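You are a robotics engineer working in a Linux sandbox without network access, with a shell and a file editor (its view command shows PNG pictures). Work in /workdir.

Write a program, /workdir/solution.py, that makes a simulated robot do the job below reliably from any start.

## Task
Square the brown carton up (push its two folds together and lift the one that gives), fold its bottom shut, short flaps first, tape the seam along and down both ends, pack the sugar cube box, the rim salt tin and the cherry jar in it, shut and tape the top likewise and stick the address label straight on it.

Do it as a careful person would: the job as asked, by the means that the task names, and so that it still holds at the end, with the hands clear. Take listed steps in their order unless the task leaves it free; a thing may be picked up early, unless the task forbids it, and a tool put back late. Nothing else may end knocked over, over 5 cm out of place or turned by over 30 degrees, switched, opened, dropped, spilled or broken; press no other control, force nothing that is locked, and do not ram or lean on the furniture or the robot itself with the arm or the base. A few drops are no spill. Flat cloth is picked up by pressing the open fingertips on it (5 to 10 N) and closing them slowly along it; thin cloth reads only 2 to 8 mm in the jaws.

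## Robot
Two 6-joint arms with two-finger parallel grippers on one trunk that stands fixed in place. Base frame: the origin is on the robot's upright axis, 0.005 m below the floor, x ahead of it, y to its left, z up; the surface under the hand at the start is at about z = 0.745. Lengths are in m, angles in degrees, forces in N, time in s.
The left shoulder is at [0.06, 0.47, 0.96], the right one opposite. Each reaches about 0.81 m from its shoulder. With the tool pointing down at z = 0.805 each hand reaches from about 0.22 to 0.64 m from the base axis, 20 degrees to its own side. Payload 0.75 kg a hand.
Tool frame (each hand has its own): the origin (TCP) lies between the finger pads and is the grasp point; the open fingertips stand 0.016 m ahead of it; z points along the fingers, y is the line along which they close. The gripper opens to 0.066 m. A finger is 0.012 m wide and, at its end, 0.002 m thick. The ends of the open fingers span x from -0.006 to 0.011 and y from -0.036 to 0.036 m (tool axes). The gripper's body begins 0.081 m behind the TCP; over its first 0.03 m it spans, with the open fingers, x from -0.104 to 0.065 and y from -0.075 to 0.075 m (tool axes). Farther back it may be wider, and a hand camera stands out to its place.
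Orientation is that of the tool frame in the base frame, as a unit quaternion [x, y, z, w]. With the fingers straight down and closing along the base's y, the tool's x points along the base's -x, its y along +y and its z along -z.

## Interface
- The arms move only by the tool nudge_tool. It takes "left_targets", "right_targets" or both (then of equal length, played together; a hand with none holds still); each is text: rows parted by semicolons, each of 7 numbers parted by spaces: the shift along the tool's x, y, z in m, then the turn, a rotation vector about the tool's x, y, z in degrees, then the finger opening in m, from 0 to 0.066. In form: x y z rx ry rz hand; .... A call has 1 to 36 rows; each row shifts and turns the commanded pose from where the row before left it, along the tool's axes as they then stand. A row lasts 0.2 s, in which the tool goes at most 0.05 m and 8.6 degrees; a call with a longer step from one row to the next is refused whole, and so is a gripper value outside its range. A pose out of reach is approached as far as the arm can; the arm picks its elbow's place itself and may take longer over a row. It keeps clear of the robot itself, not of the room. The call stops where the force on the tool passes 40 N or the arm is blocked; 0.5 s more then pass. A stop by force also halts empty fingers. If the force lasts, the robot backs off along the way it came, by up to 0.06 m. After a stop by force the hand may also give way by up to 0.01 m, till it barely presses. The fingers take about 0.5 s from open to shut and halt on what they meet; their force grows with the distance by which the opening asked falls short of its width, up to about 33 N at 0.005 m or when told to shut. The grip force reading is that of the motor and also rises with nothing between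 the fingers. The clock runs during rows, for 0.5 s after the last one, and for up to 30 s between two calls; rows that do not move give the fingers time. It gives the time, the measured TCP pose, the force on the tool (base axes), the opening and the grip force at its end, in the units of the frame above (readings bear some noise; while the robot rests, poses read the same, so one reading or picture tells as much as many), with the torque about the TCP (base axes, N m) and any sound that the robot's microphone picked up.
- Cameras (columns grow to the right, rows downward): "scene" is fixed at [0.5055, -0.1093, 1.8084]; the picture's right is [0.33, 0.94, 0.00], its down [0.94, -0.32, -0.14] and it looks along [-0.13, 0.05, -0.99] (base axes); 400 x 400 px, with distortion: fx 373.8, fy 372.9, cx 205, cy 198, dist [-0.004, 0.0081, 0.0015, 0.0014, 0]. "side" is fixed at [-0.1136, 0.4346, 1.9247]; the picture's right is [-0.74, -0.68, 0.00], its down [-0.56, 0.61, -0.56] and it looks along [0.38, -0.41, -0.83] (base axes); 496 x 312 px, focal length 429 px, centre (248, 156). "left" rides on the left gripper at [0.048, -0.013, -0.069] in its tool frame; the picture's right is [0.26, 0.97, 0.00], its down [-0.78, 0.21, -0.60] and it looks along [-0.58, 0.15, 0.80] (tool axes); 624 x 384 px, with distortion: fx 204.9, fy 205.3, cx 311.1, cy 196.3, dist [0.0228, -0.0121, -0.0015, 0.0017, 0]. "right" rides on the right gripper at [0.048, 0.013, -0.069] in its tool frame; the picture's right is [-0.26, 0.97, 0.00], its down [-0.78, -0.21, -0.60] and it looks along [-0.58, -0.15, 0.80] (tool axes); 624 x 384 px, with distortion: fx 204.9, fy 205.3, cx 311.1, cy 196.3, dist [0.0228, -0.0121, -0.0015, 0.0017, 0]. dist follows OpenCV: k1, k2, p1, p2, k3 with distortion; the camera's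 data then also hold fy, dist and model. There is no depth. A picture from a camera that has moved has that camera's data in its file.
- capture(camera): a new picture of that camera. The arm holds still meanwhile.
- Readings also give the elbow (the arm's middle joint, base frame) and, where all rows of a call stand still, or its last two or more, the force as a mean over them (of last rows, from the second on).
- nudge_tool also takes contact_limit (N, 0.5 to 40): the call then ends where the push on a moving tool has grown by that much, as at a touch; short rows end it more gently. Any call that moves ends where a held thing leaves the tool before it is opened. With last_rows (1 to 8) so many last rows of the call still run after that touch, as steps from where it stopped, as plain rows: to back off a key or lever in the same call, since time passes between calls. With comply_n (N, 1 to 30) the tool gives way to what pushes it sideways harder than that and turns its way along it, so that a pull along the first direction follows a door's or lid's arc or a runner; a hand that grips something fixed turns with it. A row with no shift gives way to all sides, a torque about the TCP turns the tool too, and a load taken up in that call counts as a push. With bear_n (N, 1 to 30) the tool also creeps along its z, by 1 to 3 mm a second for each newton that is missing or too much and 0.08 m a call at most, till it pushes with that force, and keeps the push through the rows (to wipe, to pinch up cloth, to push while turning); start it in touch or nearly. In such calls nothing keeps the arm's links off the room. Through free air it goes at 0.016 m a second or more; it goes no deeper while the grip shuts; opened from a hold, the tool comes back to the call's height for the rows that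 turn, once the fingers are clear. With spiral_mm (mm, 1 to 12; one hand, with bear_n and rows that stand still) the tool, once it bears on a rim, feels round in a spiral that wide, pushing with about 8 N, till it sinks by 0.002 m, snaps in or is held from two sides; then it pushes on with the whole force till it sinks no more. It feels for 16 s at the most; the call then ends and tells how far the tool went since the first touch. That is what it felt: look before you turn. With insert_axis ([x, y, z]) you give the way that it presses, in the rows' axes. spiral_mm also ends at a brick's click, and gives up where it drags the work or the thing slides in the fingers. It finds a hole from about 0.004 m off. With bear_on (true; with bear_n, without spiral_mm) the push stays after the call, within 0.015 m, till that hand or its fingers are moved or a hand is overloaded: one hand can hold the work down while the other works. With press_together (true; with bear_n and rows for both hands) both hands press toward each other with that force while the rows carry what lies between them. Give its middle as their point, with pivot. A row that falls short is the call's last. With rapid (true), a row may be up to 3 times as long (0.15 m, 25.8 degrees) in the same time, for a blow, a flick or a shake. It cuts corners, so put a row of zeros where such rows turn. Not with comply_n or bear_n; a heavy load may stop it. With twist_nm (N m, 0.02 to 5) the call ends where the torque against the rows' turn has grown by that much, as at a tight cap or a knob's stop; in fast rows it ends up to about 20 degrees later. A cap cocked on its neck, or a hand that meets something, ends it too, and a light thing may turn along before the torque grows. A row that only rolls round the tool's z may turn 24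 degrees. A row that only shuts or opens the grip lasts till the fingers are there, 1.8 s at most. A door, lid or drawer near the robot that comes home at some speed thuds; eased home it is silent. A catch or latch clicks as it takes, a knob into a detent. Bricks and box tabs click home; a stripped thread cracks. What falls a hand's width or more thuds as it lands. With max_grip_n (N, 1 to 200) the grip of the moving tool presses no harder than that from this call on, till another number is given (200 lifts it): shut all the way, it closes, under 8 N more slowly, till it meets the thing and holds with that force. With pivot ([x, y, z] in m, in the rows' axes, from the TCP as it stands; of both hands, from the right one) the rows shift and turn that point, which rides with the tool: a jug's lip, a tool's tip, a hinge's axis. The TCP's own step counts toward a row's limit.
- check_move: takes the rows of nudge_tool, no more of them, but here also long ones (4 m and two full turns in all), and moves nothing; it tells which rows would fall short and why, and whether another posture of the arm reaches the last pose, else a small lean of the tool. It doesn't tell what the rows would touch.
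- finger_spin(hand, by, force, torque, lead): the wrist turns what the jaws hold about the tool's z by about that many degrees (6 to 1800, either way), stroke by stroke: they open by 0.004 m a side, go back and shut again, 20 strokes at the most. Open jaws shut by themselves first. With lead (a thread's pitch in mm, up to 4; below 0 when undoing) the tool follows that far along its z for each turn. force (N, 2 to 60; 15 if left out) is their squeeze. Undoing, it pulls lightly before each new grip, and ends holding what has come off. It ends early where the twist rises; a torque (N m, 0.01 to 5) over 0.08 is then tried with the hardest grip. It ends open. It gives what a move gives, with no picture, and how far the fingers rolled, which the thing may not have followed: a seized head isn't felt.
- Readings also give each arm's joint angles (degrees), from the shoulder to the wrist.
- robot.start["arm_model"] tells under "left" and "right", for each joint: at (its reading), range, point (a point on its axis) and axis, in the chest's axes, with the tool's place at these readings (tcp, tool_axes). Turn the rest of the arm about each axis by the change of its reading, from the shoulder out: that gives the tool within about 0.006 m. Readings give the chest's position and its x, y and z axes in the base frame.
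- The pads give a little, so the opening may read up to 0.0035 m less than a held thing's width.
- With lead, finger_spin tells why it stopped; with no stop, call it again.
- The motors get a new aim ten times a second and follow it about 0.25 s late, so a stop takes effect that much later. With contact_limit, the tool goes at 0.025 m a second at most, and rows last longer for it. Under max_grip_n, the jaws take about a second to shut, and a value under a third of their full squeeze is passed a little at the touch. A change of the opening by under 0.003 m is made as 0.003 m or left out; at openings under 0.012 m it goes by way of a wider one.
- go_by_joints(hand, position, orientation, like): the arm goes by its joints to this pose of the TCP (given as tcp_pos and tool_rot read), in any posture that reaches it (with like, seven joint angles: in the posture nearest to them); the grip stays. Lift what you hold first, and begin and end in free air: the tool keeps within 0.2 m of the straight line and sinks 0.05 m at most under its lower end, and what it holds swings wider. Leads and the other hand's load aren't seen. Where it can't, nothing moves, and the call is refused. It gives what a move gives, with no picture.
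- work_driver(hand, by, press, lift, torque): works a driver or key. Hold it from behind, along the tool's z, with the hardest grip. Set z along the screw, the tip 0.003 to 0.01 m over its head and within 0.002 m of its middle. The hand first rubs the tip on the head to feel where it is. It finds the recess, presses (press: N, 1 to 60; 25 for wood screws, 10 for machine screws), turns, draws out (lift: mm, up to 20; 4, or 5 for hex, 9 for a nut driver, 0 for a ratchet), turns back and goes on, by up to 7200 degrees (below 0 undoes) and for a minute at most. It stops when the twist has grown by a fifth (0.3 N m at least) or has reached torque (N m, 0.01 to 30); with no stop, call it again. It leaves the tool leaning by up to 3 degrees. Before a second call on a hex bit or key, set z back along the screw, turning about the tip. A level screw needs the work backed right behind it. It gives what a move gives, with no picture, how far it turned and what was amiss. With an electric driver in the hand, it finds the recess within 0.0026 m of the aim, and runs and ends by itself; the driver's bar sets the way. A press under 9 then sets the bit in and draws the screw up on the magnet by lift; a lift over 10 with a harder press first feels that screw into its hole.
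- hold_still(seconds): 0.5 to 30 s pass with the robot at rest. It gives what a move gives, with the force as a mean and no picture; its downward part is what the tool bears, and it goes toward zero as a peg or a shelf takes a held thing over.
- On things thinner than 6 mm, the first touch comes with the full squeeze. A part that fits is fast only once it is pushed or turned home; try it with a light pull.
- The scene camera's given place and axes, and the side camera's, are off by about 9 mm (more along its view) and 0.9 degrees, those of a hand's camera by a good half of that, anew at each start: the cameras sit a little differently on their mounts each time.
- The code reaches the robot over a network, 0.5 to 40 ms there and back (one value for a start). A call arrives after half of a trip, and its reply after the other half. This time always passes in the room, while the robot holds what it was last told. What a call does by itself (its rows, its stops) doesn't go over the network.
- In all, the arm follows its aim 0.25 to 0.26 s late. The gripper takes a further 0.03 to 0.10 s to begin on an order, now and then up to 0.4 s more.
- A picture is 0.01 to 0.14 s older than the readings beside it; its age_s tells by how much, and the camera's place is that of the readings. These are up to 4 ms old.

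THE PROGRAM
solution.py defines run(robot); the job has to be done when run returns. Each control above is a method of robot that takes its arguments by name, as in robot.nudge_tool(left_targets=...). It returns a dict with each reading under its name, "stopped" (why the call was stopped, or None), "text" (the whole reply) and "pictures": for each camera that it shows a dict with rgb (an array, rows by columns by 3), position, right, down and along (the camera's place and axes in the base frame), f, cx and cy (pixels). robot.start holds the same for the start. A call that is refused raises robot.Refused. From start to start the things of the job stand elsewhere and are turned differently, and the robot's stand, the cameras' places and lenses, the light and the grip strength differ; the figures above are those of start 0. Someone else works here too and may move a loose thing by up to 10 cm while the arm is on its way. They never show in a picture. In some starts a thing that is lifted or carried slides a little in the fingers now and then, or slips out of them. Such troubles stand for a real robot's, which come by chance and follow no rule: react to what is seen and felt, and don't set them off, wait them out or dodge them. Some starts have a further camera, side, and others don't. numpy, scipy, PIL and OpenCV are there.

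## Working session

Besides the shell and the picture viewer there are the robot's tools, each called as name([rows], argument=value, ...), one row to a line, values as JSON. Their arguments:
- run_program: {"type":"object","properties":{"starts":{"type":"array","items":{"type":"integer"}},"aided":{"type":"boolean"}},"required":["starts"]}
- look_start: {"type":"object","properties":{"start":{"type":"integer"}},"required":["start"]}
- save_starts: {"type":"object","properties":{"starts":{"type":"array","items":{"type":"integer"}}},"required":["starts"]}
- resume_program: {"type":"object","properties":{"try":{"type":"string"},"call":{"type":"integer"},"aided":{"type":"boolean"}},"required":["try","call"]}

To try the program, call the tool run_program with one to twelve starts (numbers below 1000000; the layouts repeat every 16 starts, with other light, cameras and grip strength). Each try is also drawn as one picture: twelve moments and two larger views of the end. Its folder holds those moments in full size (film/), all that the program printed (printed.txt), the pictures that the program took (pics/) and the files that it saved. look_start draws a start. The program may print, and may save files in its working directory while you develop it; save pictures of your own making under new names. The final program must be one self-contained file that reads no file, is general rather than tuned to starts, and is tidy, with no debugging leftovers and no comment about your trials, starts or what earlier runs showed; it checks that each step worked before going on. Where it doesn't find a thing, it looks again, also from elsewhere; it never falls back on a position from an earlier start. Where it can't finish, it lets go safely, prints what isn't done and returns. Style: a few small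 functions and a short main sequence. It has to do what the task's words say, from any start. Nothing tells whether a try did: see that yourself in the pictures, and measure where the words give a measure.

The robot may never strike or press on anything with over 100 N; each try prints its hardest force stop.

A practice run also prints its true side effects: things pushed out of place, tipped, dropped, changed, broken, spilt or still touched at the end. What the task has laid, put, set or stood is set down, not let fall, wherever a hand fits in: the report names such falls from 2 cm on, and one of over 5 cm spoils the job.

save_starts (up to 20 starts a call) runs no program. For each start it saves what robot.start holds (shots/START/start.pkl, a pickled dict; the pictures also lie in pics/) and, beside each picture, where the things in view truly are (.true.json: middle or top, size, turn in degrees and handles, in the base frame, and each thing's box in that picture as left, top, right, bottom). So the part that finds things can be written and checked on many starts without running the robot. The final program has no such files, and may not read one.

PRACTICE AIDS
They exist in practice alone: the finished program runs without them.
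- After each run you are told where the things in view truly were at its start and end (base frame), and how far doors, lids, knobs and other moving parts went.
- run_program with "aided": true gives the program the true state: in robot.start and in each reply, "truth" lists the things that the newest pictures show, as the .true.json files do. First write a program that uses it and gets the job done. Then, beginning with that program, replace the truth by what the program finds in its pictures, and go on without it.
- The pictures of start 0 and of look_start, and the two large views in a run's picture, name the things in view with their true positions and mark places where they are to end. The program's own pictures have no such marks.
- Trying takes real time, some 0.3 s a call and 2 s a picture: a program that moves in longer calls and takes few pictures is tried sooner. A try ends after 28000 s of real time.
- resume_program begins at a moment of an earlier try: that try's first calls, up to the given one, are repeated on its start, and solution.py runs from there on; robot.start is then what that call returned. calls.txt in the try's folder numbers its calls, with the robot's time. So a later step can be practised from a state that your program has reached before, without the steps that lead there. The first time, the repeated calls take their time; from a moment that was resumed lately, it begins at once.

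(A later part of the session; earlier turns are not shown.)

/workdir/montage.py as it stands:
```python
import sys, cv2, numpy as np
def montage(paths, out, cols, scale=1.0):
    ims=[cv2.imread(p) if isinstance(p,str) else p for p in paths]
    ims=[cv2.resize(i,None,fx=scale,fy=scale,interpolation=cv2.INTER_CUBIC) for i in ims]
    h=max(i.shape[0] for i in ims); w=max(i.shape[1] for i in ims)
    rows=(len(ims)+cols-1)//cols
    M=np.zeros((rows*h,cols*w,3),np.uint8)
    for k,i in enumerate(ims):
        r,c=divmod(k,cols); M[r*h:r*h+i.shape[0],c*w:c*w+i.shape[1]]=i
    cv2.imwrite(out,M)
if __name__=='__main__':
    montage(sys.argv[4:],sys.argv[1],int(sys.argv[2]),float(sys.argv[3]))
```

```bash
cd /workdir; python3 - <<'E'
import json,glob,pickle
seen={}
for s in range(16):
    for f in glob.glob(f'/workdir/shots/{s}/pics/*.true.json'):
        for t in json.load(open(f))['things']:
            if t['name'] not in seen:
                seen[t['name']]=1
                if s>0: print(s,t)
    d=pickle.load(open(f'shots/{s}/start.pkl','rb'));P=d['pictures']
    print(s,'side' in P,d['chest position'],d['left_tcp_pos'],d['right_tcp_pos'],P['scene']['position'],P['scene']['f'],P['left']['f'],d['arm_model']['left']['point'][1], P['left']['rgb'].shape)
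print(list(seen))
E
```

```text
0 True [-0.0, -0.0, 0.9599] [0.3456, 0.0767, 1.0338] [0.3592, -0.2152, 1.06] [ 0.5055 -0.1093  1.8084] 373.8 204.9 [0.06, 0.47, 0.0] (384, 624, 3)
1 True [0.0001, 0.0001, 0.9598] [0.3322, 0.1222, 1.0049] [0.3129, -0.1662, 1.0757] [-0.0383 -0.0904  1.7536] 423.9 204.9 [0.06, 0.47, 0.0] (384, 624, 3)
2 {'name': 'red tape gun', 'centre': [0.537, -0.555, 0.771], 'size': [0.307, 0.125, 0.058], 'yaw': -7.0, 'tilt': 0, 'foot_top_z': [0.742, 0.8], 'handles': [[0.442, -0.562, 0.771]], 'box': [246, 264, 384, 312]}
2 True [-0.0, 0.0, 0.9601] [0.2754, 0.0924, 1.0794] [0.3995, -0.211, 0.9986] [ 0.2294 -0.1766  1.8318] 311.8 204.9 [0.06, 0.47, 0.0] (384, 624, 3)
3 True [-0.0001, 0.0002, 0.9602] [0.324, 0.1444, 1.0144] [0.3109, -0.1703, 1.0713] [-0.0216 -0.117   2.0955] 540.0 204.9 [0.06, 0.47, 0.0] (384, 624, 3)
4 True [-0.0, 0.0001, 0.96] [0.3172, 0.158, 1.044] [0.3167, -0.1599, 1.0687] [0.137  0.1573 1.7618] 345.3 204.9 [0.06, 0.47, 0.0] (384, 624, 3)
5 {'name': 'leaflet', 'centre': [0.766, -0.254, 0.865], 'size': [0.42, 0.193, 0.265], 'yaw': -86.0, 'tilt': 0, 'foot_top_z': [0.732, 0.998], 'box': [153, 5, 291, 155]}
5 True [0.0001, 0.0, 0.9599] [0.3361, 0.1136, 1.0298] [0.36, -0.2127, 0.9985] [ 0.491  -0.2282  1.8229] 349.6 204.9 [0.06, 0.47, 0.0] (384, 624, 3)
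6 True [0.0, 0.0002, 0.9601] [0.4017, 0.2623, 1.0024] [0.3355, -0.1132, 1.0104] [0.1669 0.0691 1.8192] 412.6 204.9 [0.06, 0.47, 0.0] (384, 624, 3)
7 True [0.0002, 0.0, 0.9601] [0.3271, 0.1357, 1.0335] [0.3909, -0.1466, 0.9733] [0.311  0.0598 1.8386] 394.4 204.9 [0.06, 0.47, 0.0] (384, 624, 3)
8 {'name': 'brown carton right bottom flap', 'centre': [0.401, -0.44, 0.741], 'handles': [[0.361, -0.422, 0.74]], 'moves': 'turns', 'axis': [-0.24, 0.97, -0.03], 'pivot': [0.443, -0.43, 0.741], 'now': -0.0, 'shut_open': [90.0, 0.0]}
8 {'name': 'brown carton right wall', 'centre': [0.493, -0.417, 0.741], 'moves': 'turns', 'axis': [-0.97, -0.24, 0.0], 'pivot': [0.473, -0.335, 0.74], 'now': 2.0, 'shut_open': [90.0, 0.0]}
8 True [-0.0001, -0.0004, 0.9599] [0.3421, 0.0921, 0.9983] [0.349, -0.2307, 1.0501] [ 0.07   -0.9392  1.2285] 370.6 204.9 [0.06, 0.47, 0.0] (384, 624, 3)
9 True [-0.0001, -0.0001, 0.9599] [0.3292, 0.131, 1.0369] [0.302, -0.1864, 1.0854] [0.6896 0.6655 1.0752] 330.9 204.9 [0.06, 0.47, 0.0] (384, 624, 3)
10 True [0.0, 0.0001, 0.9599] [0.3723, 0.1914, 0.988] [0.2632, -0.1222, 1.0813] [0.099  0.0201 1.8343] 370.6 204.9 [0.06, 0.47, 0.0] (384, 624, 3)
11 True [-0.0, 0.0, 0.9599] [0.2668, 0.1144, 1.0727] [0.2682, -0.1113, 1.0798] [0.0627 0.6407 1.2233] 540.0 204.9 [0.06, 0.47, 0.0] (384, 624, 3)
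12 True [-0.0, 0.0, 0.9599] [0.3489, 0.0618, 1.0102] [0.442, -0.3124, 1.0129] [ 0.1789 -0.1495  1.804 ] 366.5 204.9 [0.06, 0.47, 0.0] (384, 624, 3)
13 True [0.0001, -0.0001, 0.9599] [0.3286, 0.1326, 1.0342] [0.3007, -0.1869, 1.0833] [0.1362 0.0566 1.7587] 357.7 204.9 [0.06, 0.47, 0.0] (384, 624, 3)
14 True [-0.0001, -0.0001, 0.96] [0.3306, 0.1289, 1.0347] [0.2788, -0.0809, 1.0844] [ 0.212  -0.9162  1.1202] 375.6 204.9 [0.06, 0.47, 0.0] (384, 624, 3)
15 True [-0.0001, 0.0001, 0.96] [0.3685, 0.1969, 1.0037] [0.3201, -0.1517, 1.0484] [-0.0414 -0.1303  2.0703] 540.0 204.9 [0.06, 0.47, 0.0] (384, 624, 3)
['brown carton', 'sugar cube box', 'brown carton inside', 'rim salt tin', 'cherry jar', 'address label', 'label feeder', 'brown carton left bottom flap', 'brown carton left wall', 'brown carton front bottom flap', 'brown carton back bottom flap', 'brown carton back wall', 'brown carton left top flap', 'brown carton front top flap', 'brown carton back top flap', 'red tape gun', 'leaflet', 'brown carton right bottom flap', 'brown carton right wall']
```

```bash
cd /workdir; mkdir -p dev; cat > dev/lib0.py <<'E'
import numpy as np, cv2, time, pickle
from scipy.spatial.transform import Rotation as Rot
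np.set_printoptions(precision=4, suppress=True, linewidth=200)
def unit(v):
    v=np.asarray(v,float); return v/np.linalg.norm(v)
def frame(z,y=None,x=None):
    z=unit(z)
    if y is not None:
        x=unit(np.cross(y,z))
    else:
        x=unit(np.asarray(x)-z*np.dot(x,z))
    return np.column_stack([x,np.cross(z,x),z])
def rz(d): return Rot.from_euler('z',d,degrees=True).as_matrix()
def rax(a,d): return Rot.from_rotvec(unit(a)*d,degrees=True).as_matrix()
DOWN=frame([0,0,-1],y=[0,1,0])
class Bot:
    def __init__(s,robot):
        s.r=robot; s.o=robot.start
        s.cmd={h:s.pose(h) for h in ('left','right')}
        s.grip={h:min(.066,max(0,s.o[h+'_grip_width'])) for h in ('left','right')}
    def pose(s,h): return np.array(s.o[h+'_tcp_pos']),Rot.from_quat(s.o[h+'_tool_rot']).as_matrix()
    def move(s,left=None,right=None,v=.045,w=8,n=None,**kw):
        T={h:t for h,t in (('left',left),('right',right)) if t is not None}
        N=n or 1
        for h,t in T.items():
            p,R=s.cmd[h]
            N=max(N,int(np.ceil(np.linalg.norm(t[0]-p)/v)),int(np.ceil(np.degrees(Rot.from_matrix(R.T@t[1]).magnitude())/w)))
        rows={}
        for h,t in T.items():
            p,R=s.cmd[h]; rv=Rot.from_matrix(R.T@t[1]).as_rotvec()/N; dp=(np.array(t[0])-p)/N
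            if len(t)>2: s.grip[h]=t[2]
            rows[h]=[]
            for i in range(N):
                rows[h].append(' '.join('%.5f'%x for x in [*(R.T@dp),*np.degrees(rv),s.grip[h]]))
                R=R@Rot.from_rotvec(rv).as_matrix()
            s.cmd[h]=(np.array(t[0],float),t[1])
        for i in range(0,N,36):
            s.o=s.r.nudge_tool(**{h+'_targets':';'.join(r[i:i+36]) for h,r in rows.items()},**kw)
            if s.o['stopped']: print('STOP',s.o['stopped']); break
        for h in T: s.show(h)
    def show(s,h):
        p,R=s.pose(h)
        print('%.1f'%s.o['time_s'],h,'cmd',s.cmd[h][0],'err mm',(1000*(p-s.cmd[h][0])).round(1),'deg',Rot.from_matrix(R@s.cmd[h][1].T).as_rotvec(degrees=True).round(1),'F',s.o[h+'_wrist_force'],'g',s.o[h+'_grip_width'],'q',s.o[h+'_joint angles'])
E
cat > dev/e1.py <<'E'
def run(robot):
    print([a for a in dir(robot) if not a.startswith('_')])
    print(robot.start.keys())
    for t in robot.start['truth']: print(t)
    b=Bot(robot)
    t0=time.time()
    b.move(right=([.45,-.5,.95],DOWN),left=([.5,.05,.92],DOWN))
    print(time.time()-t0); print(b.o['text']); print(b.o.keys(), b.o['pictures'].keys())
    o=robot.capture(camera='right'); print(o['text']); print(o.keys()); print(time.time()-t0)
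    robot.capture(camera='left')
    b.move(right=([.62,-.55,.86],DOWN))
    robot.capture(camera='right')
    b.move(right=([.58,-.55,.86],DOWN))
    robot.capture(camera='right')
    b.move(right=([.58,-.55,.86],rz(90)@DOWN))
    robot.capture(camera='right')
    b.move(right=([.58,-.55,.86],rz(-1)@DOWN))
    b.move(right=([.58,-.55,.86],rz(-90)@DOWN))
    robot.capture(camera='right')
    b.move(right=([.5,-.3,.95],DOWN))
    robot.capture(camera='right')
    b.move(right=([.56,-.2,.92],rax([0,1,0],-25)@DOWN))
    robot.capture(camera='right')
    b.move(right=([.56,-.3,.92],rax([0,1,0],-25)@DOWN))
    robot.capture(camera='right')
    b.move(right=([.58,-.3,.85],rax([0,1,0],-25)@DOWN))
    robot.capture(camera='right')
    b.move(right=([.4,-.3,.95],DOWN))
    for i in range(3): b.move(right=([.4,-.3,.95],DOWN))
E
cat dev/lib0.py dev/e1.py > solution.py
```

```text
(no output)
```

run_program(starts=[2], aided=true)

```text
start 2: the program ran to its end; ended at 24 s after 24 calls; force stops 0; side effects: none; picture: runs/003_start2/film.png
truly, at the start (base frame, m): brown carton middle [0.353, -0.16, 0.743], turned -89.0 degrees; sugar cube box middle [0.475, 0.249, 0.759], turned -107.0 degrees; brown carton inside top [0.304, -0.162, 0.83], turned -89.0 degrees; rim salt tin middle [0.427, 0.068, 0.759], turned 107.0 degrees; cherry jar middle [0.583, 0.188, 0.772], turned 15.0 degrees; address label middle [0.606, 0.046, 0.817], turned -130.0 degrees; brown carton left wall middle [0.352, -0.125, 0.75], turned to 2.0 degrees (shut 90.0, open 0.0); brown carton front top flap middle [0.452, -0.158, 0.743], turned to 0.0 degrees (shut 90.0, open 0.0); brown carton left top flap middle [0.447, -0.123, 0.75], turned to 0.0 degrees (shut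 90.0, open 0.0); brown carton back wall middle [0.357, -0.33, 0.753], turned to 178.0 degrees (shut 90.0, open 0.0); brown carton back top flap middle [0.456, -0.328, 0.753], turned to 0.0 degrees (shut 90.0, open 0.0); brown carton left bottom flap middle [0.257, -0.128, 0.75], turned to 0.0 degrees (shut 90.0, open 0.0); brown carton front bottom flap middle [0.254, -0.163, 0.743], turned to 0.0 degrees (shut 90.0, open 0.0); brown carton back bottom flap middle [0.258, -0.333, 0.753], turned to 0.0 degrees (shut 90.0, open 0.0); label feeder middle [0.626, 0.029, 0.779], turned -130.0 degrees; red tape gun middle [0.537, -0.555, 0.771], turned -7.0 degrees
truly, at the end (base frame, m): brown carton middle [0.353, -0.16, 0.743], turned -89.0 degrees; sugar cube box middle [0.475, 0.249, 0.759], turned -107.0 degrees; brown carton inside top [0.304, -0.162, 0.83], turned -89.0 degrees; rim salt tin middle [0.427, 0.068, 0.759], turned 107.0 degrees; cherry jar middle [0.583, 0.188, 0.772], turned 15.0 degrees; address label middle [0.606, 0.046, 0.817], turned -130.0 degrees; brown carton back wall middle [0.357, -0.33, 0.753], turned to 178.0 degrees (shut 90.0, open 0.0); brown carton back top flap middle [0.456, -0.328, 0.753], turned to 0.0 degrees (shut 90.0, open 0.0); brown carton front top flap middle [0.452, -0.158, 0.743], turned to 0.0 degrees (shut 90.0, open 0.0); label feeder middle [0.626, 0.029, 0.779], turned -130.0 degrees; brown carton left wall middle [0.352, -0.125, 0.75], turned to 2.0 degrees (shut 90.0, open 0.0); brown carton left top flap middle [0.447, -0.123, 0.75], turned to 0.0 degrees (shut 90.0, open 0.0); brown carton back bottom flap middle [0.258, -0.333, 0.753], turned to 0.0 degrees (shut 90.0, open 0.0); brown carton front bottom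 flap middle [0.254, -0.163, 0.743], turned to 0.0 degrees (shut 90.0, open 0.0); brown carton left bottom flap middle [0.257, -0.128, 0.75], turned to 0.0 degrees (shut 90.0, open 0.0); red tape gun middle [0.537, -0.555, 0.771], turned -7.0 degrees
truly, parts that move: brown carton left wall turns from 90 (shut) to 0 (open) degrees: 2 at the start, 2 to 2 on the way, 2 at the end; brown carton front top flap turns from 90 (shut) to 0 (open) degrees: 0 at the start, 0 to 0 on the way, 0 at the end; brown carton left top flap turns from 90 (shut) to 0 (open) degrees: 0 at the start, 0 to 0 on the way, 0 at the end; brown carton back wall turns from 90 (shut) to 0 (open) degrees: 178 at the start, 178 to 178 on the way, 178 at the end; brown carton back top flap turns from 90 (shut) to 0 (open) degrees: 0 at the start, 0 to 0 on the way, 0 at the end; brown carton left bottom flap turns from 90 (shut) to 0 (open) degrees: 0 at the start, 0 to 0 on the way, 0 at the end; brown carton front bottom flap turns from 90 (shut) to 0 (open) degrees: 0 at the start, 0 to 0 on the way, 0 at the end; brown carton back bottom flap turns from 90 (shut) to 0 (open) degrees: 0 at the start, 0 to 0 on the way, 0 at the end
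r_force', 'left_joint angles', 'left_elbow', 'left hand out of reach, approached as far as the arm can', 'right_tcp_pos', 'right_tool_rot', 'right_wrist_force', 'right_ft_torque', 'right_grip_width', 'right_gripper_force', 'right_joint angles', 'right_elbow', "left joints allow a turn about the tool's z of", "right joints allow a turn about the tool's z of", 'chest position', 'chest axes', 'truth', 'pictures']) dict_keys([])
taken
dict_keys(['stopped', 'text', 'taken', 'truth', 'pictures'])
2.1899123191833496
3.6 right cmd [ 0.62 -0.55  0.86] err mm [-9.7 45.8  8.9] deg [0.6 0.3 0.1] F [-24.3, 2.1, -1.2] g 0.0659 q [-3.7, 46.3, 0.0, 54.3, 0.5, 79.8, -4.0]
4.4 right cmd [ 0.58 -0.55  0.86] err mm [-7.8 46.  -7.7] deg [0.7 2.1 0.2] F [21.5, -0.6, -1.2] g 0.0659 q [-4.0, 39.8, 0.0, 69.7, 0.5, 72.6, -4.4]
7.5 right cmd [ 0.58 -0.55  0.86] err mm [-9.7 45.1 -9.1] deg [ 0.8  1.8 -0.3] F [10.1, -0.1, -4.5] g 0.0659 q [-4.2, 39.4, 0.0, 70.7, 0.7, 71.7, -94.2]
10.5 right cmd [ 0.58 -0.55  0.86] err mm [-10.2  44.9  -8.9] deg [0.8 1.9 0.5] F [-4.5, 0.8, -5.0] g 0.0659 q [-4.2, 39.4, 0.0, 70.7, 0.7, 71.9, -4.0]
13.4 right cmd [ 0.58 -0.55  0.86] err mm [-10.1  44.7  -8.9] deg [0.9 2.  0.7] F [8.1, -0.4, -3.9] g 0.0659 q [-4.2, 39.4, 0.0, 70.8, 0.8, 71.9, 84.7]
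16.4 right cmd [ 0.5  -0.3   0.95] err mm [-7.  37.2 -9.1] deg [-0.7  1.8 -0.6] F [-3.0, -2.2, -7.2] g 0.0659 q [25.5, 27.7, 0.0, 73.3, 0.2, 81.0, 26.0]
17.7 right cmd [ 0.56 -0.2   0.92] err mm [-10.9  38.7   7.5] deg [ 0.   0.9 -0.1] F [-16.0, -12.7, -1.7] g 0.0659 q [37.1, 34.3, 0.0, 68.1, -16.6, 59.1, 43.5]
18.9 right cmd [ 0.56 -0.3   0.92] err mm [-7.9 44.  -6.8] deg [-0.6  1.5 -0. ] F [17.2, 9.2, -0.5] g 0.0659 q [27.6, 26.1, 0.0, 84.8, -14.8, 49.3, 35.2]
19.8 right cmd [ 0.58 -0.3   0.85] err mm [-8.8 41.5 11.6] deg [0.3 0.3 0.2] F [-6.4, -2.9, 3.7] g 0.0659 q [26.2, 32.3, 0.0, 85.2, -16.0, 41.1, 36.2]
21.4 right cmd [ 0.4  -0.3   0.95] err mm [-2.9 40.8  2.1] deg [-0.3  0.1 -0.2] F [13.8, 8.3, -0.7] g 0.0659 q [32.1, 10.6, 0.0, 97.3, -0.3, 72.5, 32.4]
22.1 right cmd [ 0.4  -0.3   0.95] err mm [-4.1 40.8  2. ] deg [-0.5  0.3 -0.2] F [13.9, 8.0, -1.1] g 0.0659 q [32.2, 10.5, 0.0, 97.4, -0.2, 72.7, 32.5]
22.8 right cmd [ 0.4  -0.3   0.95] err mm [-4.1 40.8  2. ] deg [-0.5  0.3 -0.2] F [13.7, 7.6, -0.2] g 0.0659 q [32.2, 10.5, 0.0, 97.4, -0.2, 72.7, 32.5]
23.6 right cmd [ 0.4  -0.3   0.95] err mm [-4.1 40.8  2. ] deg [-0.5  0.3 -0.2] F [14.6, 8.8, -0.2] g 0.0659 q [32.2, 10.5, 0.0, 97.4, -0.2, 72.7, 32.5]
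```

```bash
cd /workdir/runs/003_start2; ls . pics film; grep -v "^{'name': 'brown" printed.txt | head -50 | cut -c1-700; head -5 calls.txt | cut -c1-300
```

```text
.:
calls.txt
film
film.png
pics
printed.txt
solution.py

film:
00_0s.png
01_0s.png
02_8s.png
03_8s.png
04_8s.png
05_13s.png
06_13s.png
07_19s.png
08_19s.png
09_19s.png
10_24s.png
11_24s.png

pics:
000_left.json
000_left.png
000_right.json
000_right.png
000_scene.json
000_scene.png
000_side.json
000_side.png
002_right.json
002_right.png
003_left.json
003_left.png
005_right.json
005_right.png
007_right.json
007_right.png
010_right.json
010_right.png
014_right.json
014_right.png
016_right.json
016_right.png
018_right.json
018_right.png
021_right.json
021_right.png
023_right.json
023_right.png
['Refused', 'start']
dict_keys(['stopped', 'text', 'time_s', 'left_tcp_pos', 'left_tool_rot', 'left_wrist_force', 'left_ft_torque', 'left_grip_width', 'left_gripper_force', 'left_joint angles', 'left_elbow', 'right_tcp_pos', 'right_tool_rot', 'right_wrist_force', 'right_ft_torque', 'right_grip_width', 'right_gripper_force', 'right_joint angles', 'right_elbow', 'chest position', 'chest axes', 'truth', 'pictures', 'arm_model'])
{'name': 'sugar cube box', 'centre': [0.475, 0.249, 0.759], 'size': [0.09, 0.05, 0.034], 'yaw': -107.0, 'tilt': 0, 'foot_top_z': [0.742, 0.776]}
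{'name': 'rim salt tin', 'centre': [0.427, 0.068, 0.759], 'size': [0.054, 0.054, 0.034], 'yaw': 107.0, 'tilt': 0, 'foot_top_z': [0.742, 0.776]}
{'name': 'cherry jar', 'centre': [0.583, 0.188, 0.772], 'size': [0.05, 0.048, 0.06], 'yaw': 15.0, 'tilt': 0, 'foot_top_z': [0.742, 0.802]}
{'name': 'address label', 'centre': [0.606, 0.046, 0.817], 'size': [0.076, 0.114, 0.0], 'yaw': -130.0, 'tilt': 0, 'foot_top_z': [0.816, 0.817]}
{'name': 'label feeder', 'centre': [0.626, 0.029, 0.779], 'size': [0.12, 0.118, 0.075], 'yaw': -130.0, 'tilt': 0, 'foot_top_z': [0.742, 0.817]}
{'name': 'red tape gun', 'centre': [0.537, -0.555, 0.771], 'size': [0.307, 0.125, 0.058], 'yaw': -7.0, 'tilt': 0, 'foot_top_z': [0.742, 0.8], 'handles': [[0.442, -0.562, 0.771]]}
2.0 left cmd [0.5  0.05 0.92] err mm [-39.7   6.7  30.6] deg [-0.3  0.2  0.3] F [-4.6, 3.4, 1.3] g 0.0659 q [45.8, 59.7, 0.0, 12.6, 0.4, 107.5, 46.1]
2.0 right cmd [ 0.45 -0.5   0.95] err mm [-5.8 44.5  9.4] deg [0.3 0.  0.2] F [1.2, 0.8, 4.4] g 0.0659 q [2.0, 7.5, 0.0, 100.0, 0.4, 72.5, 1.6]
1.6275486946105957
time_s: 2.0
left_tcp_pos: [0.4603, 0.0567, 0.9506]
left_tool_rot: [-0.003, 1.0, -0.003, -0.002]
left_wrist_force: [-4.6, 3.4, 1.3]
left_ft_torque: [-0.19, -0.32, 0.05]
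left_grip_width: 0.0659
left_gripper_force: 0.1
left_joint angles: [45.8, 59.7, 0.0, 12.6, 0.4, 107.5, 46.1]
left_elbow: [0.2621, 0.263, 1.06]
left hand out of reach, approached as far as the arm can: row 6 (row 6: the arm is stretched; short by 0.01 m and 0.0 degrees)
right_tcp_pos: [0.4442, -0.4555, 0.9594]
right_tool_rot: [-0.002, 1.0, 0.003, 0.0]
right_wrist_force: [1.2, 0.8, 4.4]
right_ft_torque: [-0.09, 0.32, 0.01]
right_grip_width: 0.0659
right_gripper_force: 0.0
right_joint angles: [2.0, 7.5, 0.0, 100.0, 0.4, 72.5, 1.6]
right_elbow: [0.1579, -0.4669, 1.2499]
left joints allow a turn about the tool's z of: [220.0, -130.0]
right joints allow a turn about the tool's z of: [170.0, -170.0]
chest position: [-0.0, 0.0, 0.9601]
chest axes: [[1.0, 0.0, 0.0], [0.0, 1.0, 0.0], [0.0, 0.0, 1.0]]
dict_keys(['stopped', 'text', 'time_s', 'left_tcp_pos', 'left_tool_rot', 'left_wrist_force', 'left_ft_torque', 'left_grip_width', 'left_gripper_force', 'left_joint angles', 'left_elbow', 'left hand out of reach, approached as far as the arm can', 'right_tcp_pos', 'right_tool_rot', 'right_wrist_force', 'right_ft_torque', 'right_grip_width', 'right_gripper_force', 'right_joint angles', 'right_elbow', "left joints allow a turn about the tool's z of", "right joints allow a turn about the tool's z of", 'chest position', 'chest axes', 'truth', 'pictures']) dict_keys([])
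taken
dict_keys(['stopped', 'text', 'taken', 'truth', 'pictures'])
2.1899123191833496
3.6 right cmd [ 0.62 -0.55  0.86] err mm [-9.7 45.8  8.9] deg [0.6 0.3 0.1] F [-24.3, 2.1, -1.2] g 0.0659 q [-3.7, 46.3, 0.0, 54.3, 0.5, 79.8, -4.0]
4.4 right cmd [ 0.58 -0.55  0.86] err mm [-7.8 46.  -7.7] deg [0.7 2.1 0.2] F [21.5, -0.6, -1.2] g 0.0659 q [-4.0, 39.8, 0.0, 69.7, 0.5, 72.6, -4.4]
7.5 right cmd [ 0.58 -0.55  0.86] err mm [-9.7 45.1 -9.1] deg [ 0.8  1.8 -0.3] F [10.1, -0.1, -4.5] g 0.0659 q [-4.2, 39.4, 0.0, 70.7, 0.7, 71.7, -94.2]
10.5 right cmd [ 0.58 -0.55  0.86] err mm [-10.2  44.9  -8.9] deg [0.8 1.9 0.5] F [-4.5, 0.8, -5.0] g 0.0659 q [-4.2, 39.4, 0.0, 70.7, 0.7, 71.9, -4.0]
13.4 right cmd [ 0.58 -0.55  0.86] err mm [-10.1  44.7  -8.9] deg [0.9 2.  0.7] F [8.1, -0.4, -3.9] g 0.0659 q [-4.2, 39.4, 0.0, 70.8, 0.8, 71.9, 84.7]
16.4 right cmd [ 0.5  -0.3   0.95] err mm [-7.  37.2 -9.1] deg [-0.7  1.8 -0.6] F [-3.0, -2.2, -7.2] g 0.0659 q [25.5, 27.7, 0.0, 73.3, 0.2, 81.0, 26.0]
17.7 right cmd [ 0.56 -0.2   0.92] err mm [-10.9  38.7   7.5] deg [ 0.   0.9 -0.1] F [-16.0, -12.7, -1.7] g 0.0659 q [37.1, 34.3, 0.0, 68.1, -16.6, 59.1, 43.5]
18.9 right cmd [ 0.56 -0.3   0.92] err mm [-7.9 44.  -6.8] deg [-0.6  1.5 -0. ] F [17.2, 9.2, -0.5] g 0.0659 q [27.6, 26.1, 0.0, 84.8, -14.8, 49.3, 35.2]
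19.8 right cmd [ 0.58 -0.3   0.85] err mm [-8.8 41.5 11.6] deg [0.3 0.3 0.2] F [-6.4, -2.9, 3.7] g 0.0659 q [26.2, 32.3, 0.0, 85.2, -16.0, 41.1, 36.2]
21.4 right cmd [ 0.4  -0.3   0.95] err mm [-2.9 40.8  2.1] deg [-0.3  0.1 -0.2] F [13.8, 8.3, -0.7] g 0.0659 q [32.1, 10.6, 0.0, 97.3, -0.3, 72.5, 32.4]
22.1 right cmd [ 0.4  -0.3   0.95] err mm [-4.1 40.8  2. ] deg [-0.5  0.3 -0.2] F [13.9, 8.0, -1.1] g 0.0659 q [32.2, 10.5, 0.0, 97.4, -0.2, 72.7, 32.5]
22.8 right cmd [ 0.4  -0.3   0.95] err mm [-4.1 40.8  2. ] deg [-0.5  0.3 -0.2] F [13.7, 7.6, -0.2] g 0.0659 q [32.2, 10.5, 0.0, 97.4, -0.2, 72.7, 32.5]
23.6 right cmd [ 0.4  -0.3   0.95] err mm [-4.1 40.8  2. ] deg [-0.5  0.3 -0.2] F [14.6, 8.8, -0.2] g 0.0659 q [32.2, 10.5, 0.0, 97.4, -0.2, 72.7, 32.5]
1 2.0 s nudge_tool
2 2.0 s capture
3 2.1 s capture
4 3.6 s nudge_tool
5 3.6 s capture
```

```bash
cd /workdir; P=runs/003_start2/pics; python3 montage.py tmp/m.png 2 1.5 $P/002_right.png $P/005_right.png $P/007_right.png $P/010_right.png $P/014_right.png $P/003_left.png; python3 -c "
import cv2
from montage import montage
montage([cv2.rotate(cv2.imread('$P/%s_right.png'%k),cv2.ROTATE_180) for k in ('018','021','023')],'tmp/m2.png',1,1.8)"
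```

```text
(no output)
```

View /workdir/tmp/m.png

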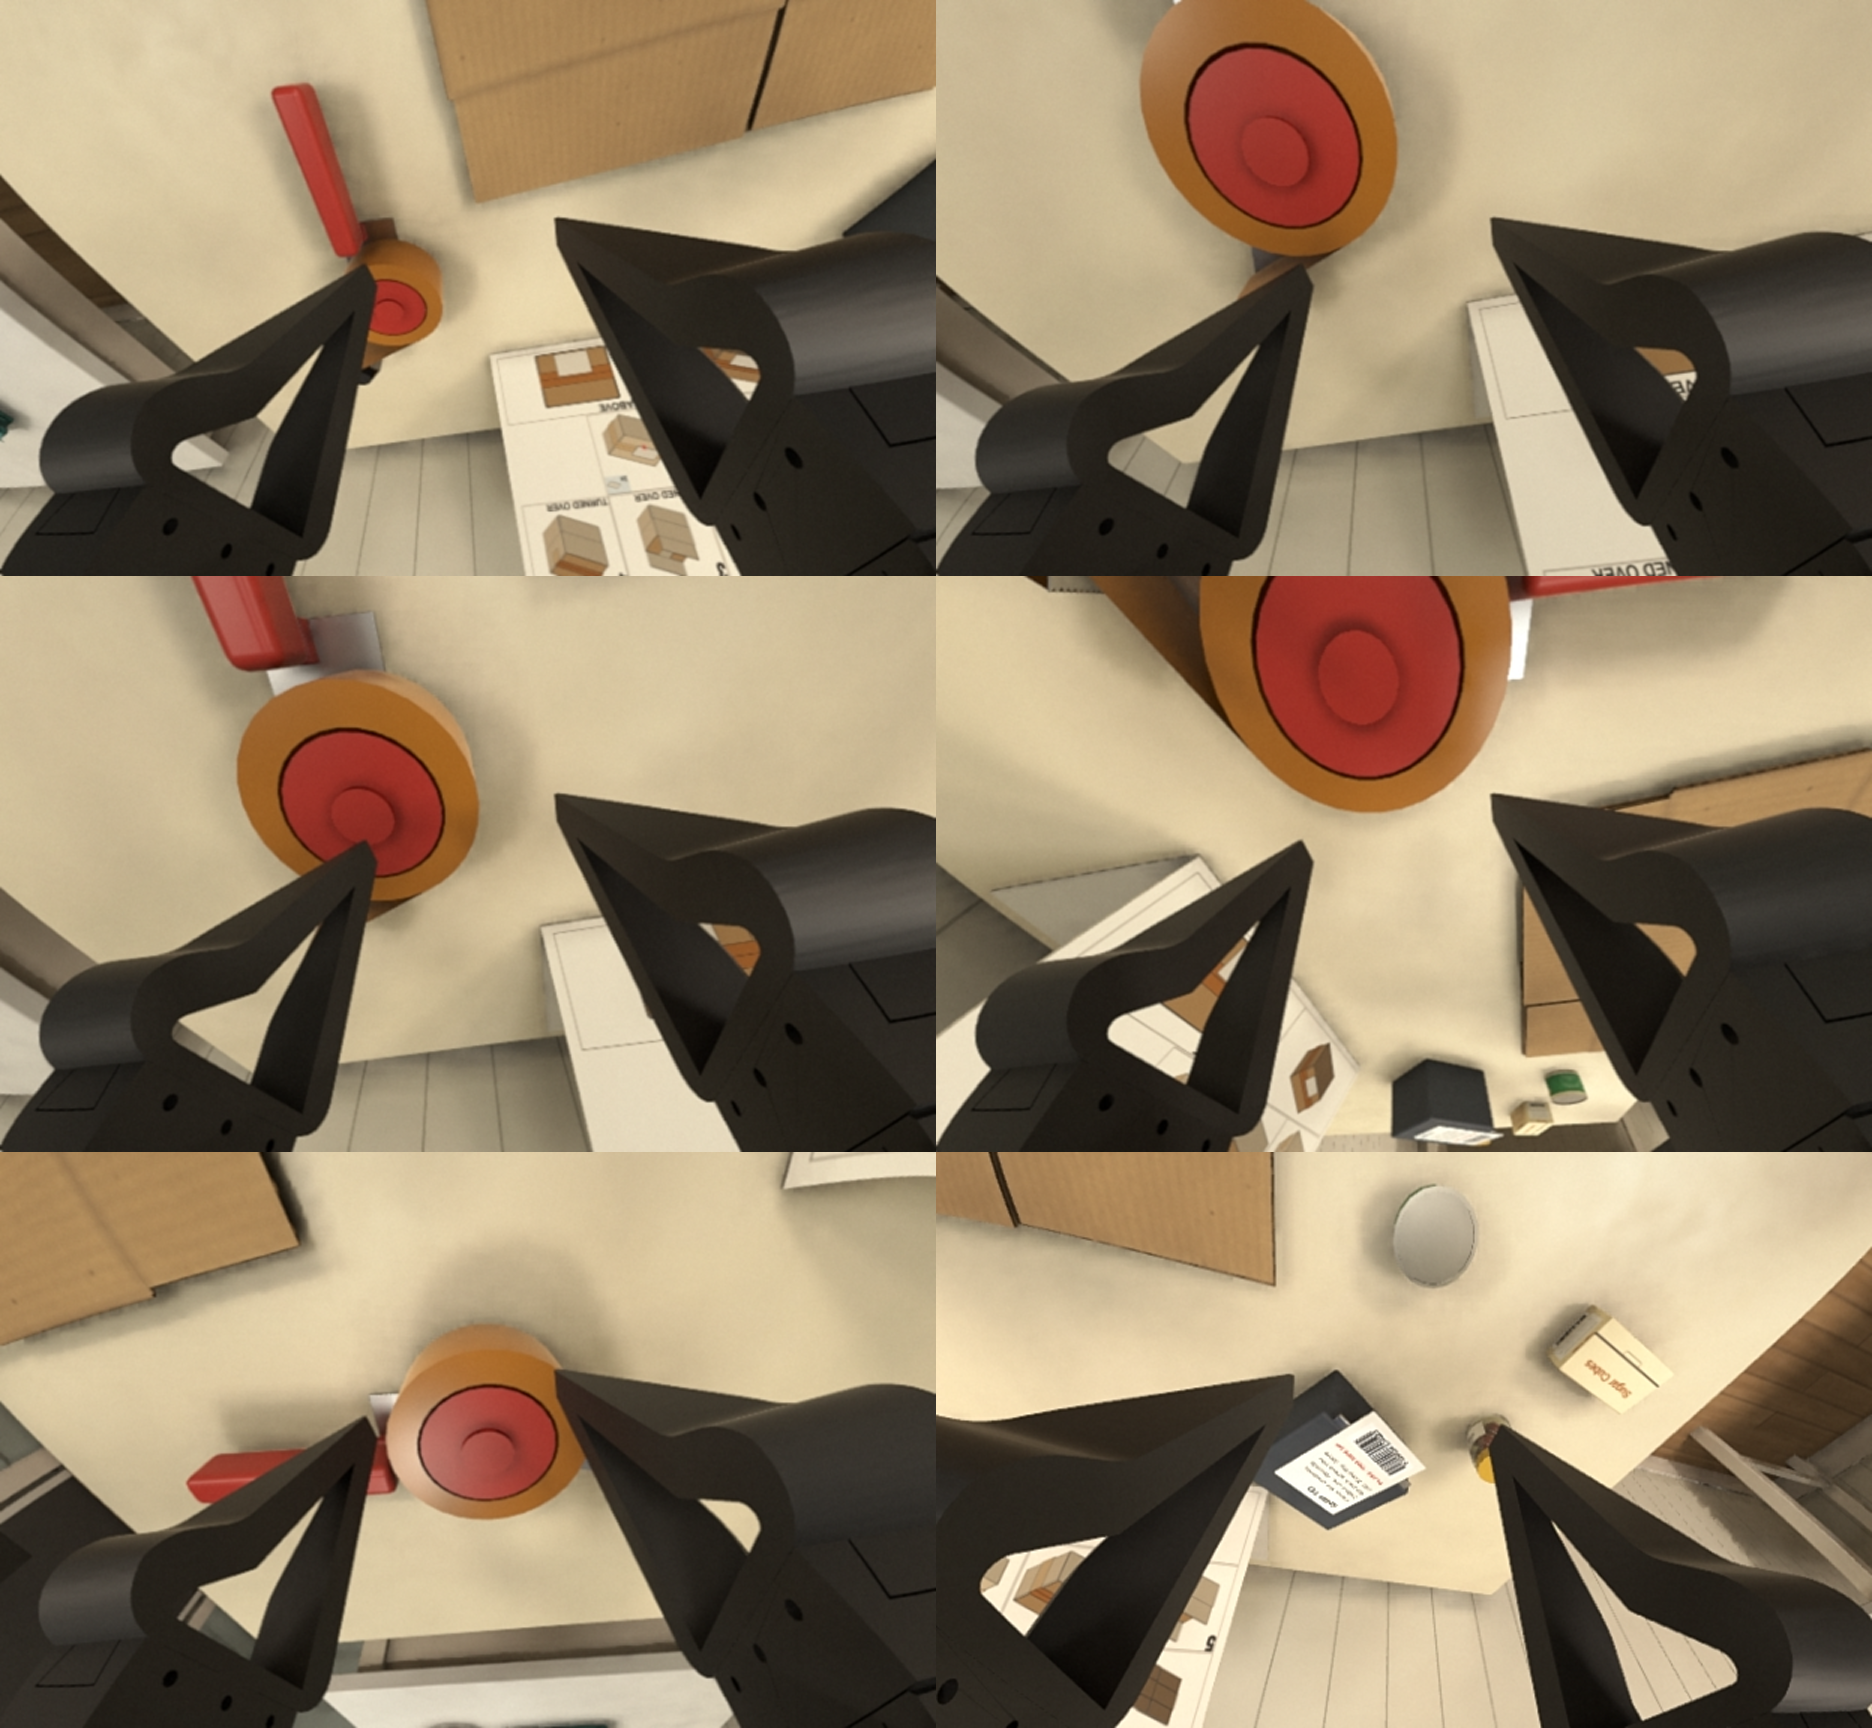

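View /workdir/tmp/m2.png

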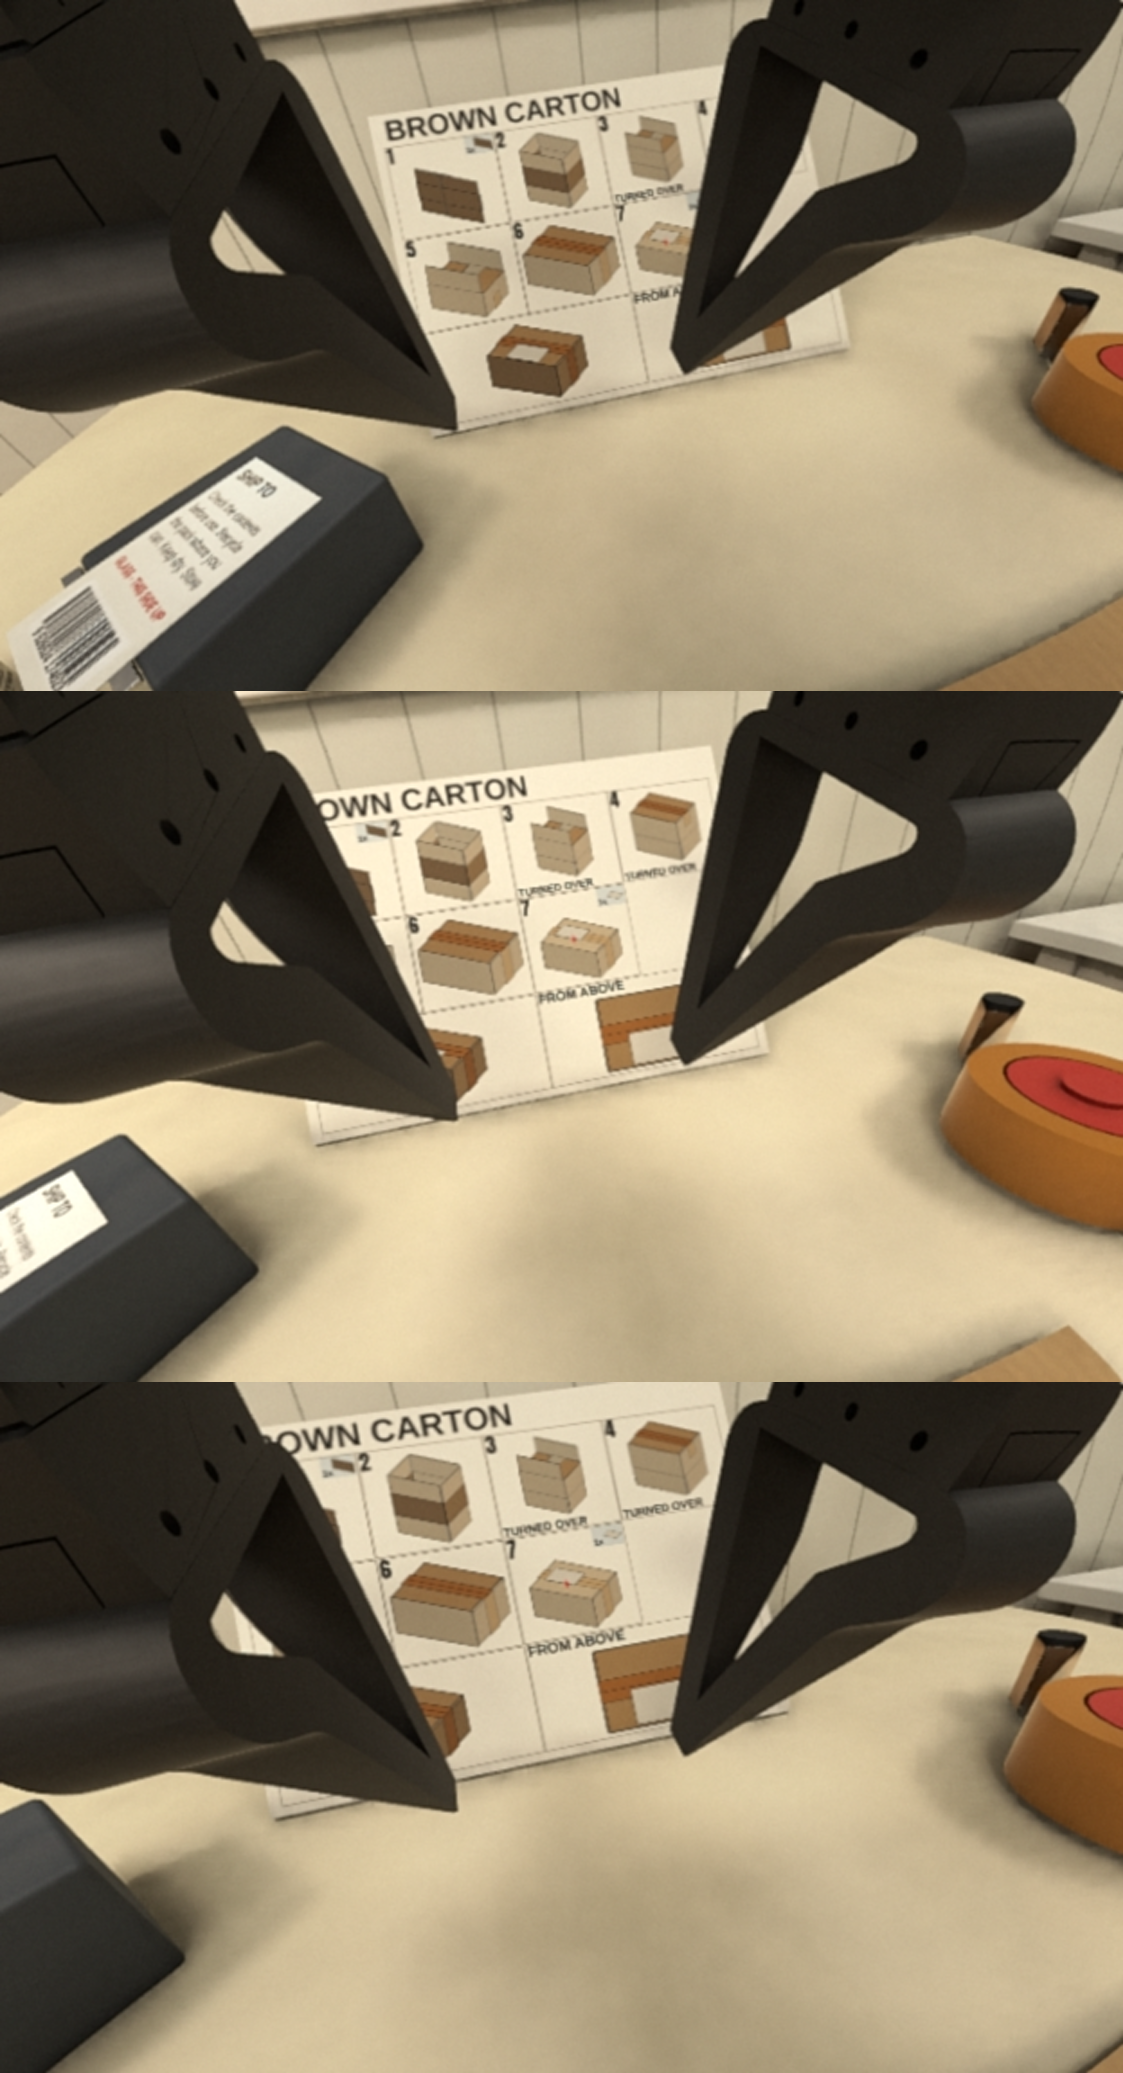

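View /workdir/runs/003_start2/film.png

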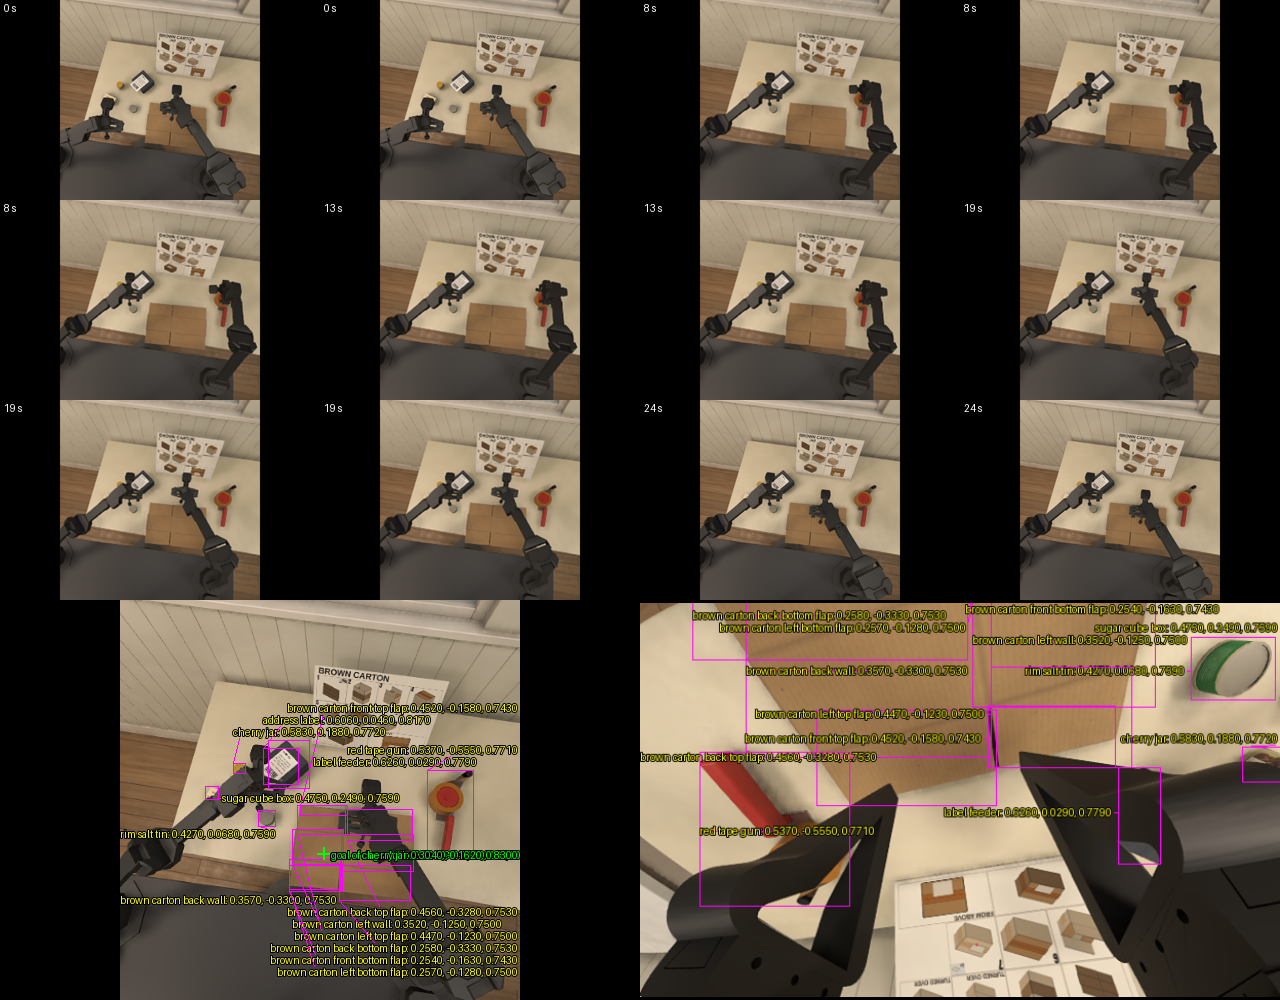

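```bash
cd /workdir; cat > dev/e2.py <<'E'
def run(robot):
    b=Bot(robot)
    print(robot.check_move(right_targets='-0.6 0 0 0 0 0 0.066'))
    print(robot.check_move(right_targets='-0.01 0 0 0 0 0 0.066')['text'])
    print(robot.check_move(right_targets='0.3 0 0.2 0 0 0 0.066')['text'])
    print(robot.check_move(right_targets='0.1 0.3 -0.05 0 0 0 0.066')['text'])
    print(robot.check_move(right_targets='0 0 0 0 0 200 0.066')['text'])
    b.move(right=([.55,-.56,.95],DOWN))
    b.move(right=([.63,-.58,.88],DOWN))
    robot.capture(camera='right')
    T=rax([0,1,0],-30)
    b.move(right=([.72,-.60,.85],T@DOWN))
    robot.capture(camera='right')
    b.move(right=([.74,-.61,.83],T@DOWN))
    robot.capture(camera='right')
    b.move(right=([.62,-.66,.88],rz(80)@DOWN))
    b.move(right=([.655,-.66,.80],rax([0,1,0],-15)@rz(80)@DOWN))
    robot.capture(camera='right')
    b.move(right=([.655,-.60,.84],rax([0,1,0],-15)@rz(80)@DOWN))
    robot.capture(camera='right')
    b.move(right=([.63,-.58,.88],DOWN))
    b.move(right=([.655,-.57,.84],rax([0,1,0],-15)@rz(-90)@DOWN))
    robot.capture(camera='right')
    o=robot.go_by_joints(hand='right',position=[.45,-.4,.95],orientation=[0,1,0,0]); print(o['text'])
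    o=robot.hold_still(seconds=2); print(o['text'])
E
cat dev/lib0.py dev/e2.py > solution.py
```

```text
(no output)
```

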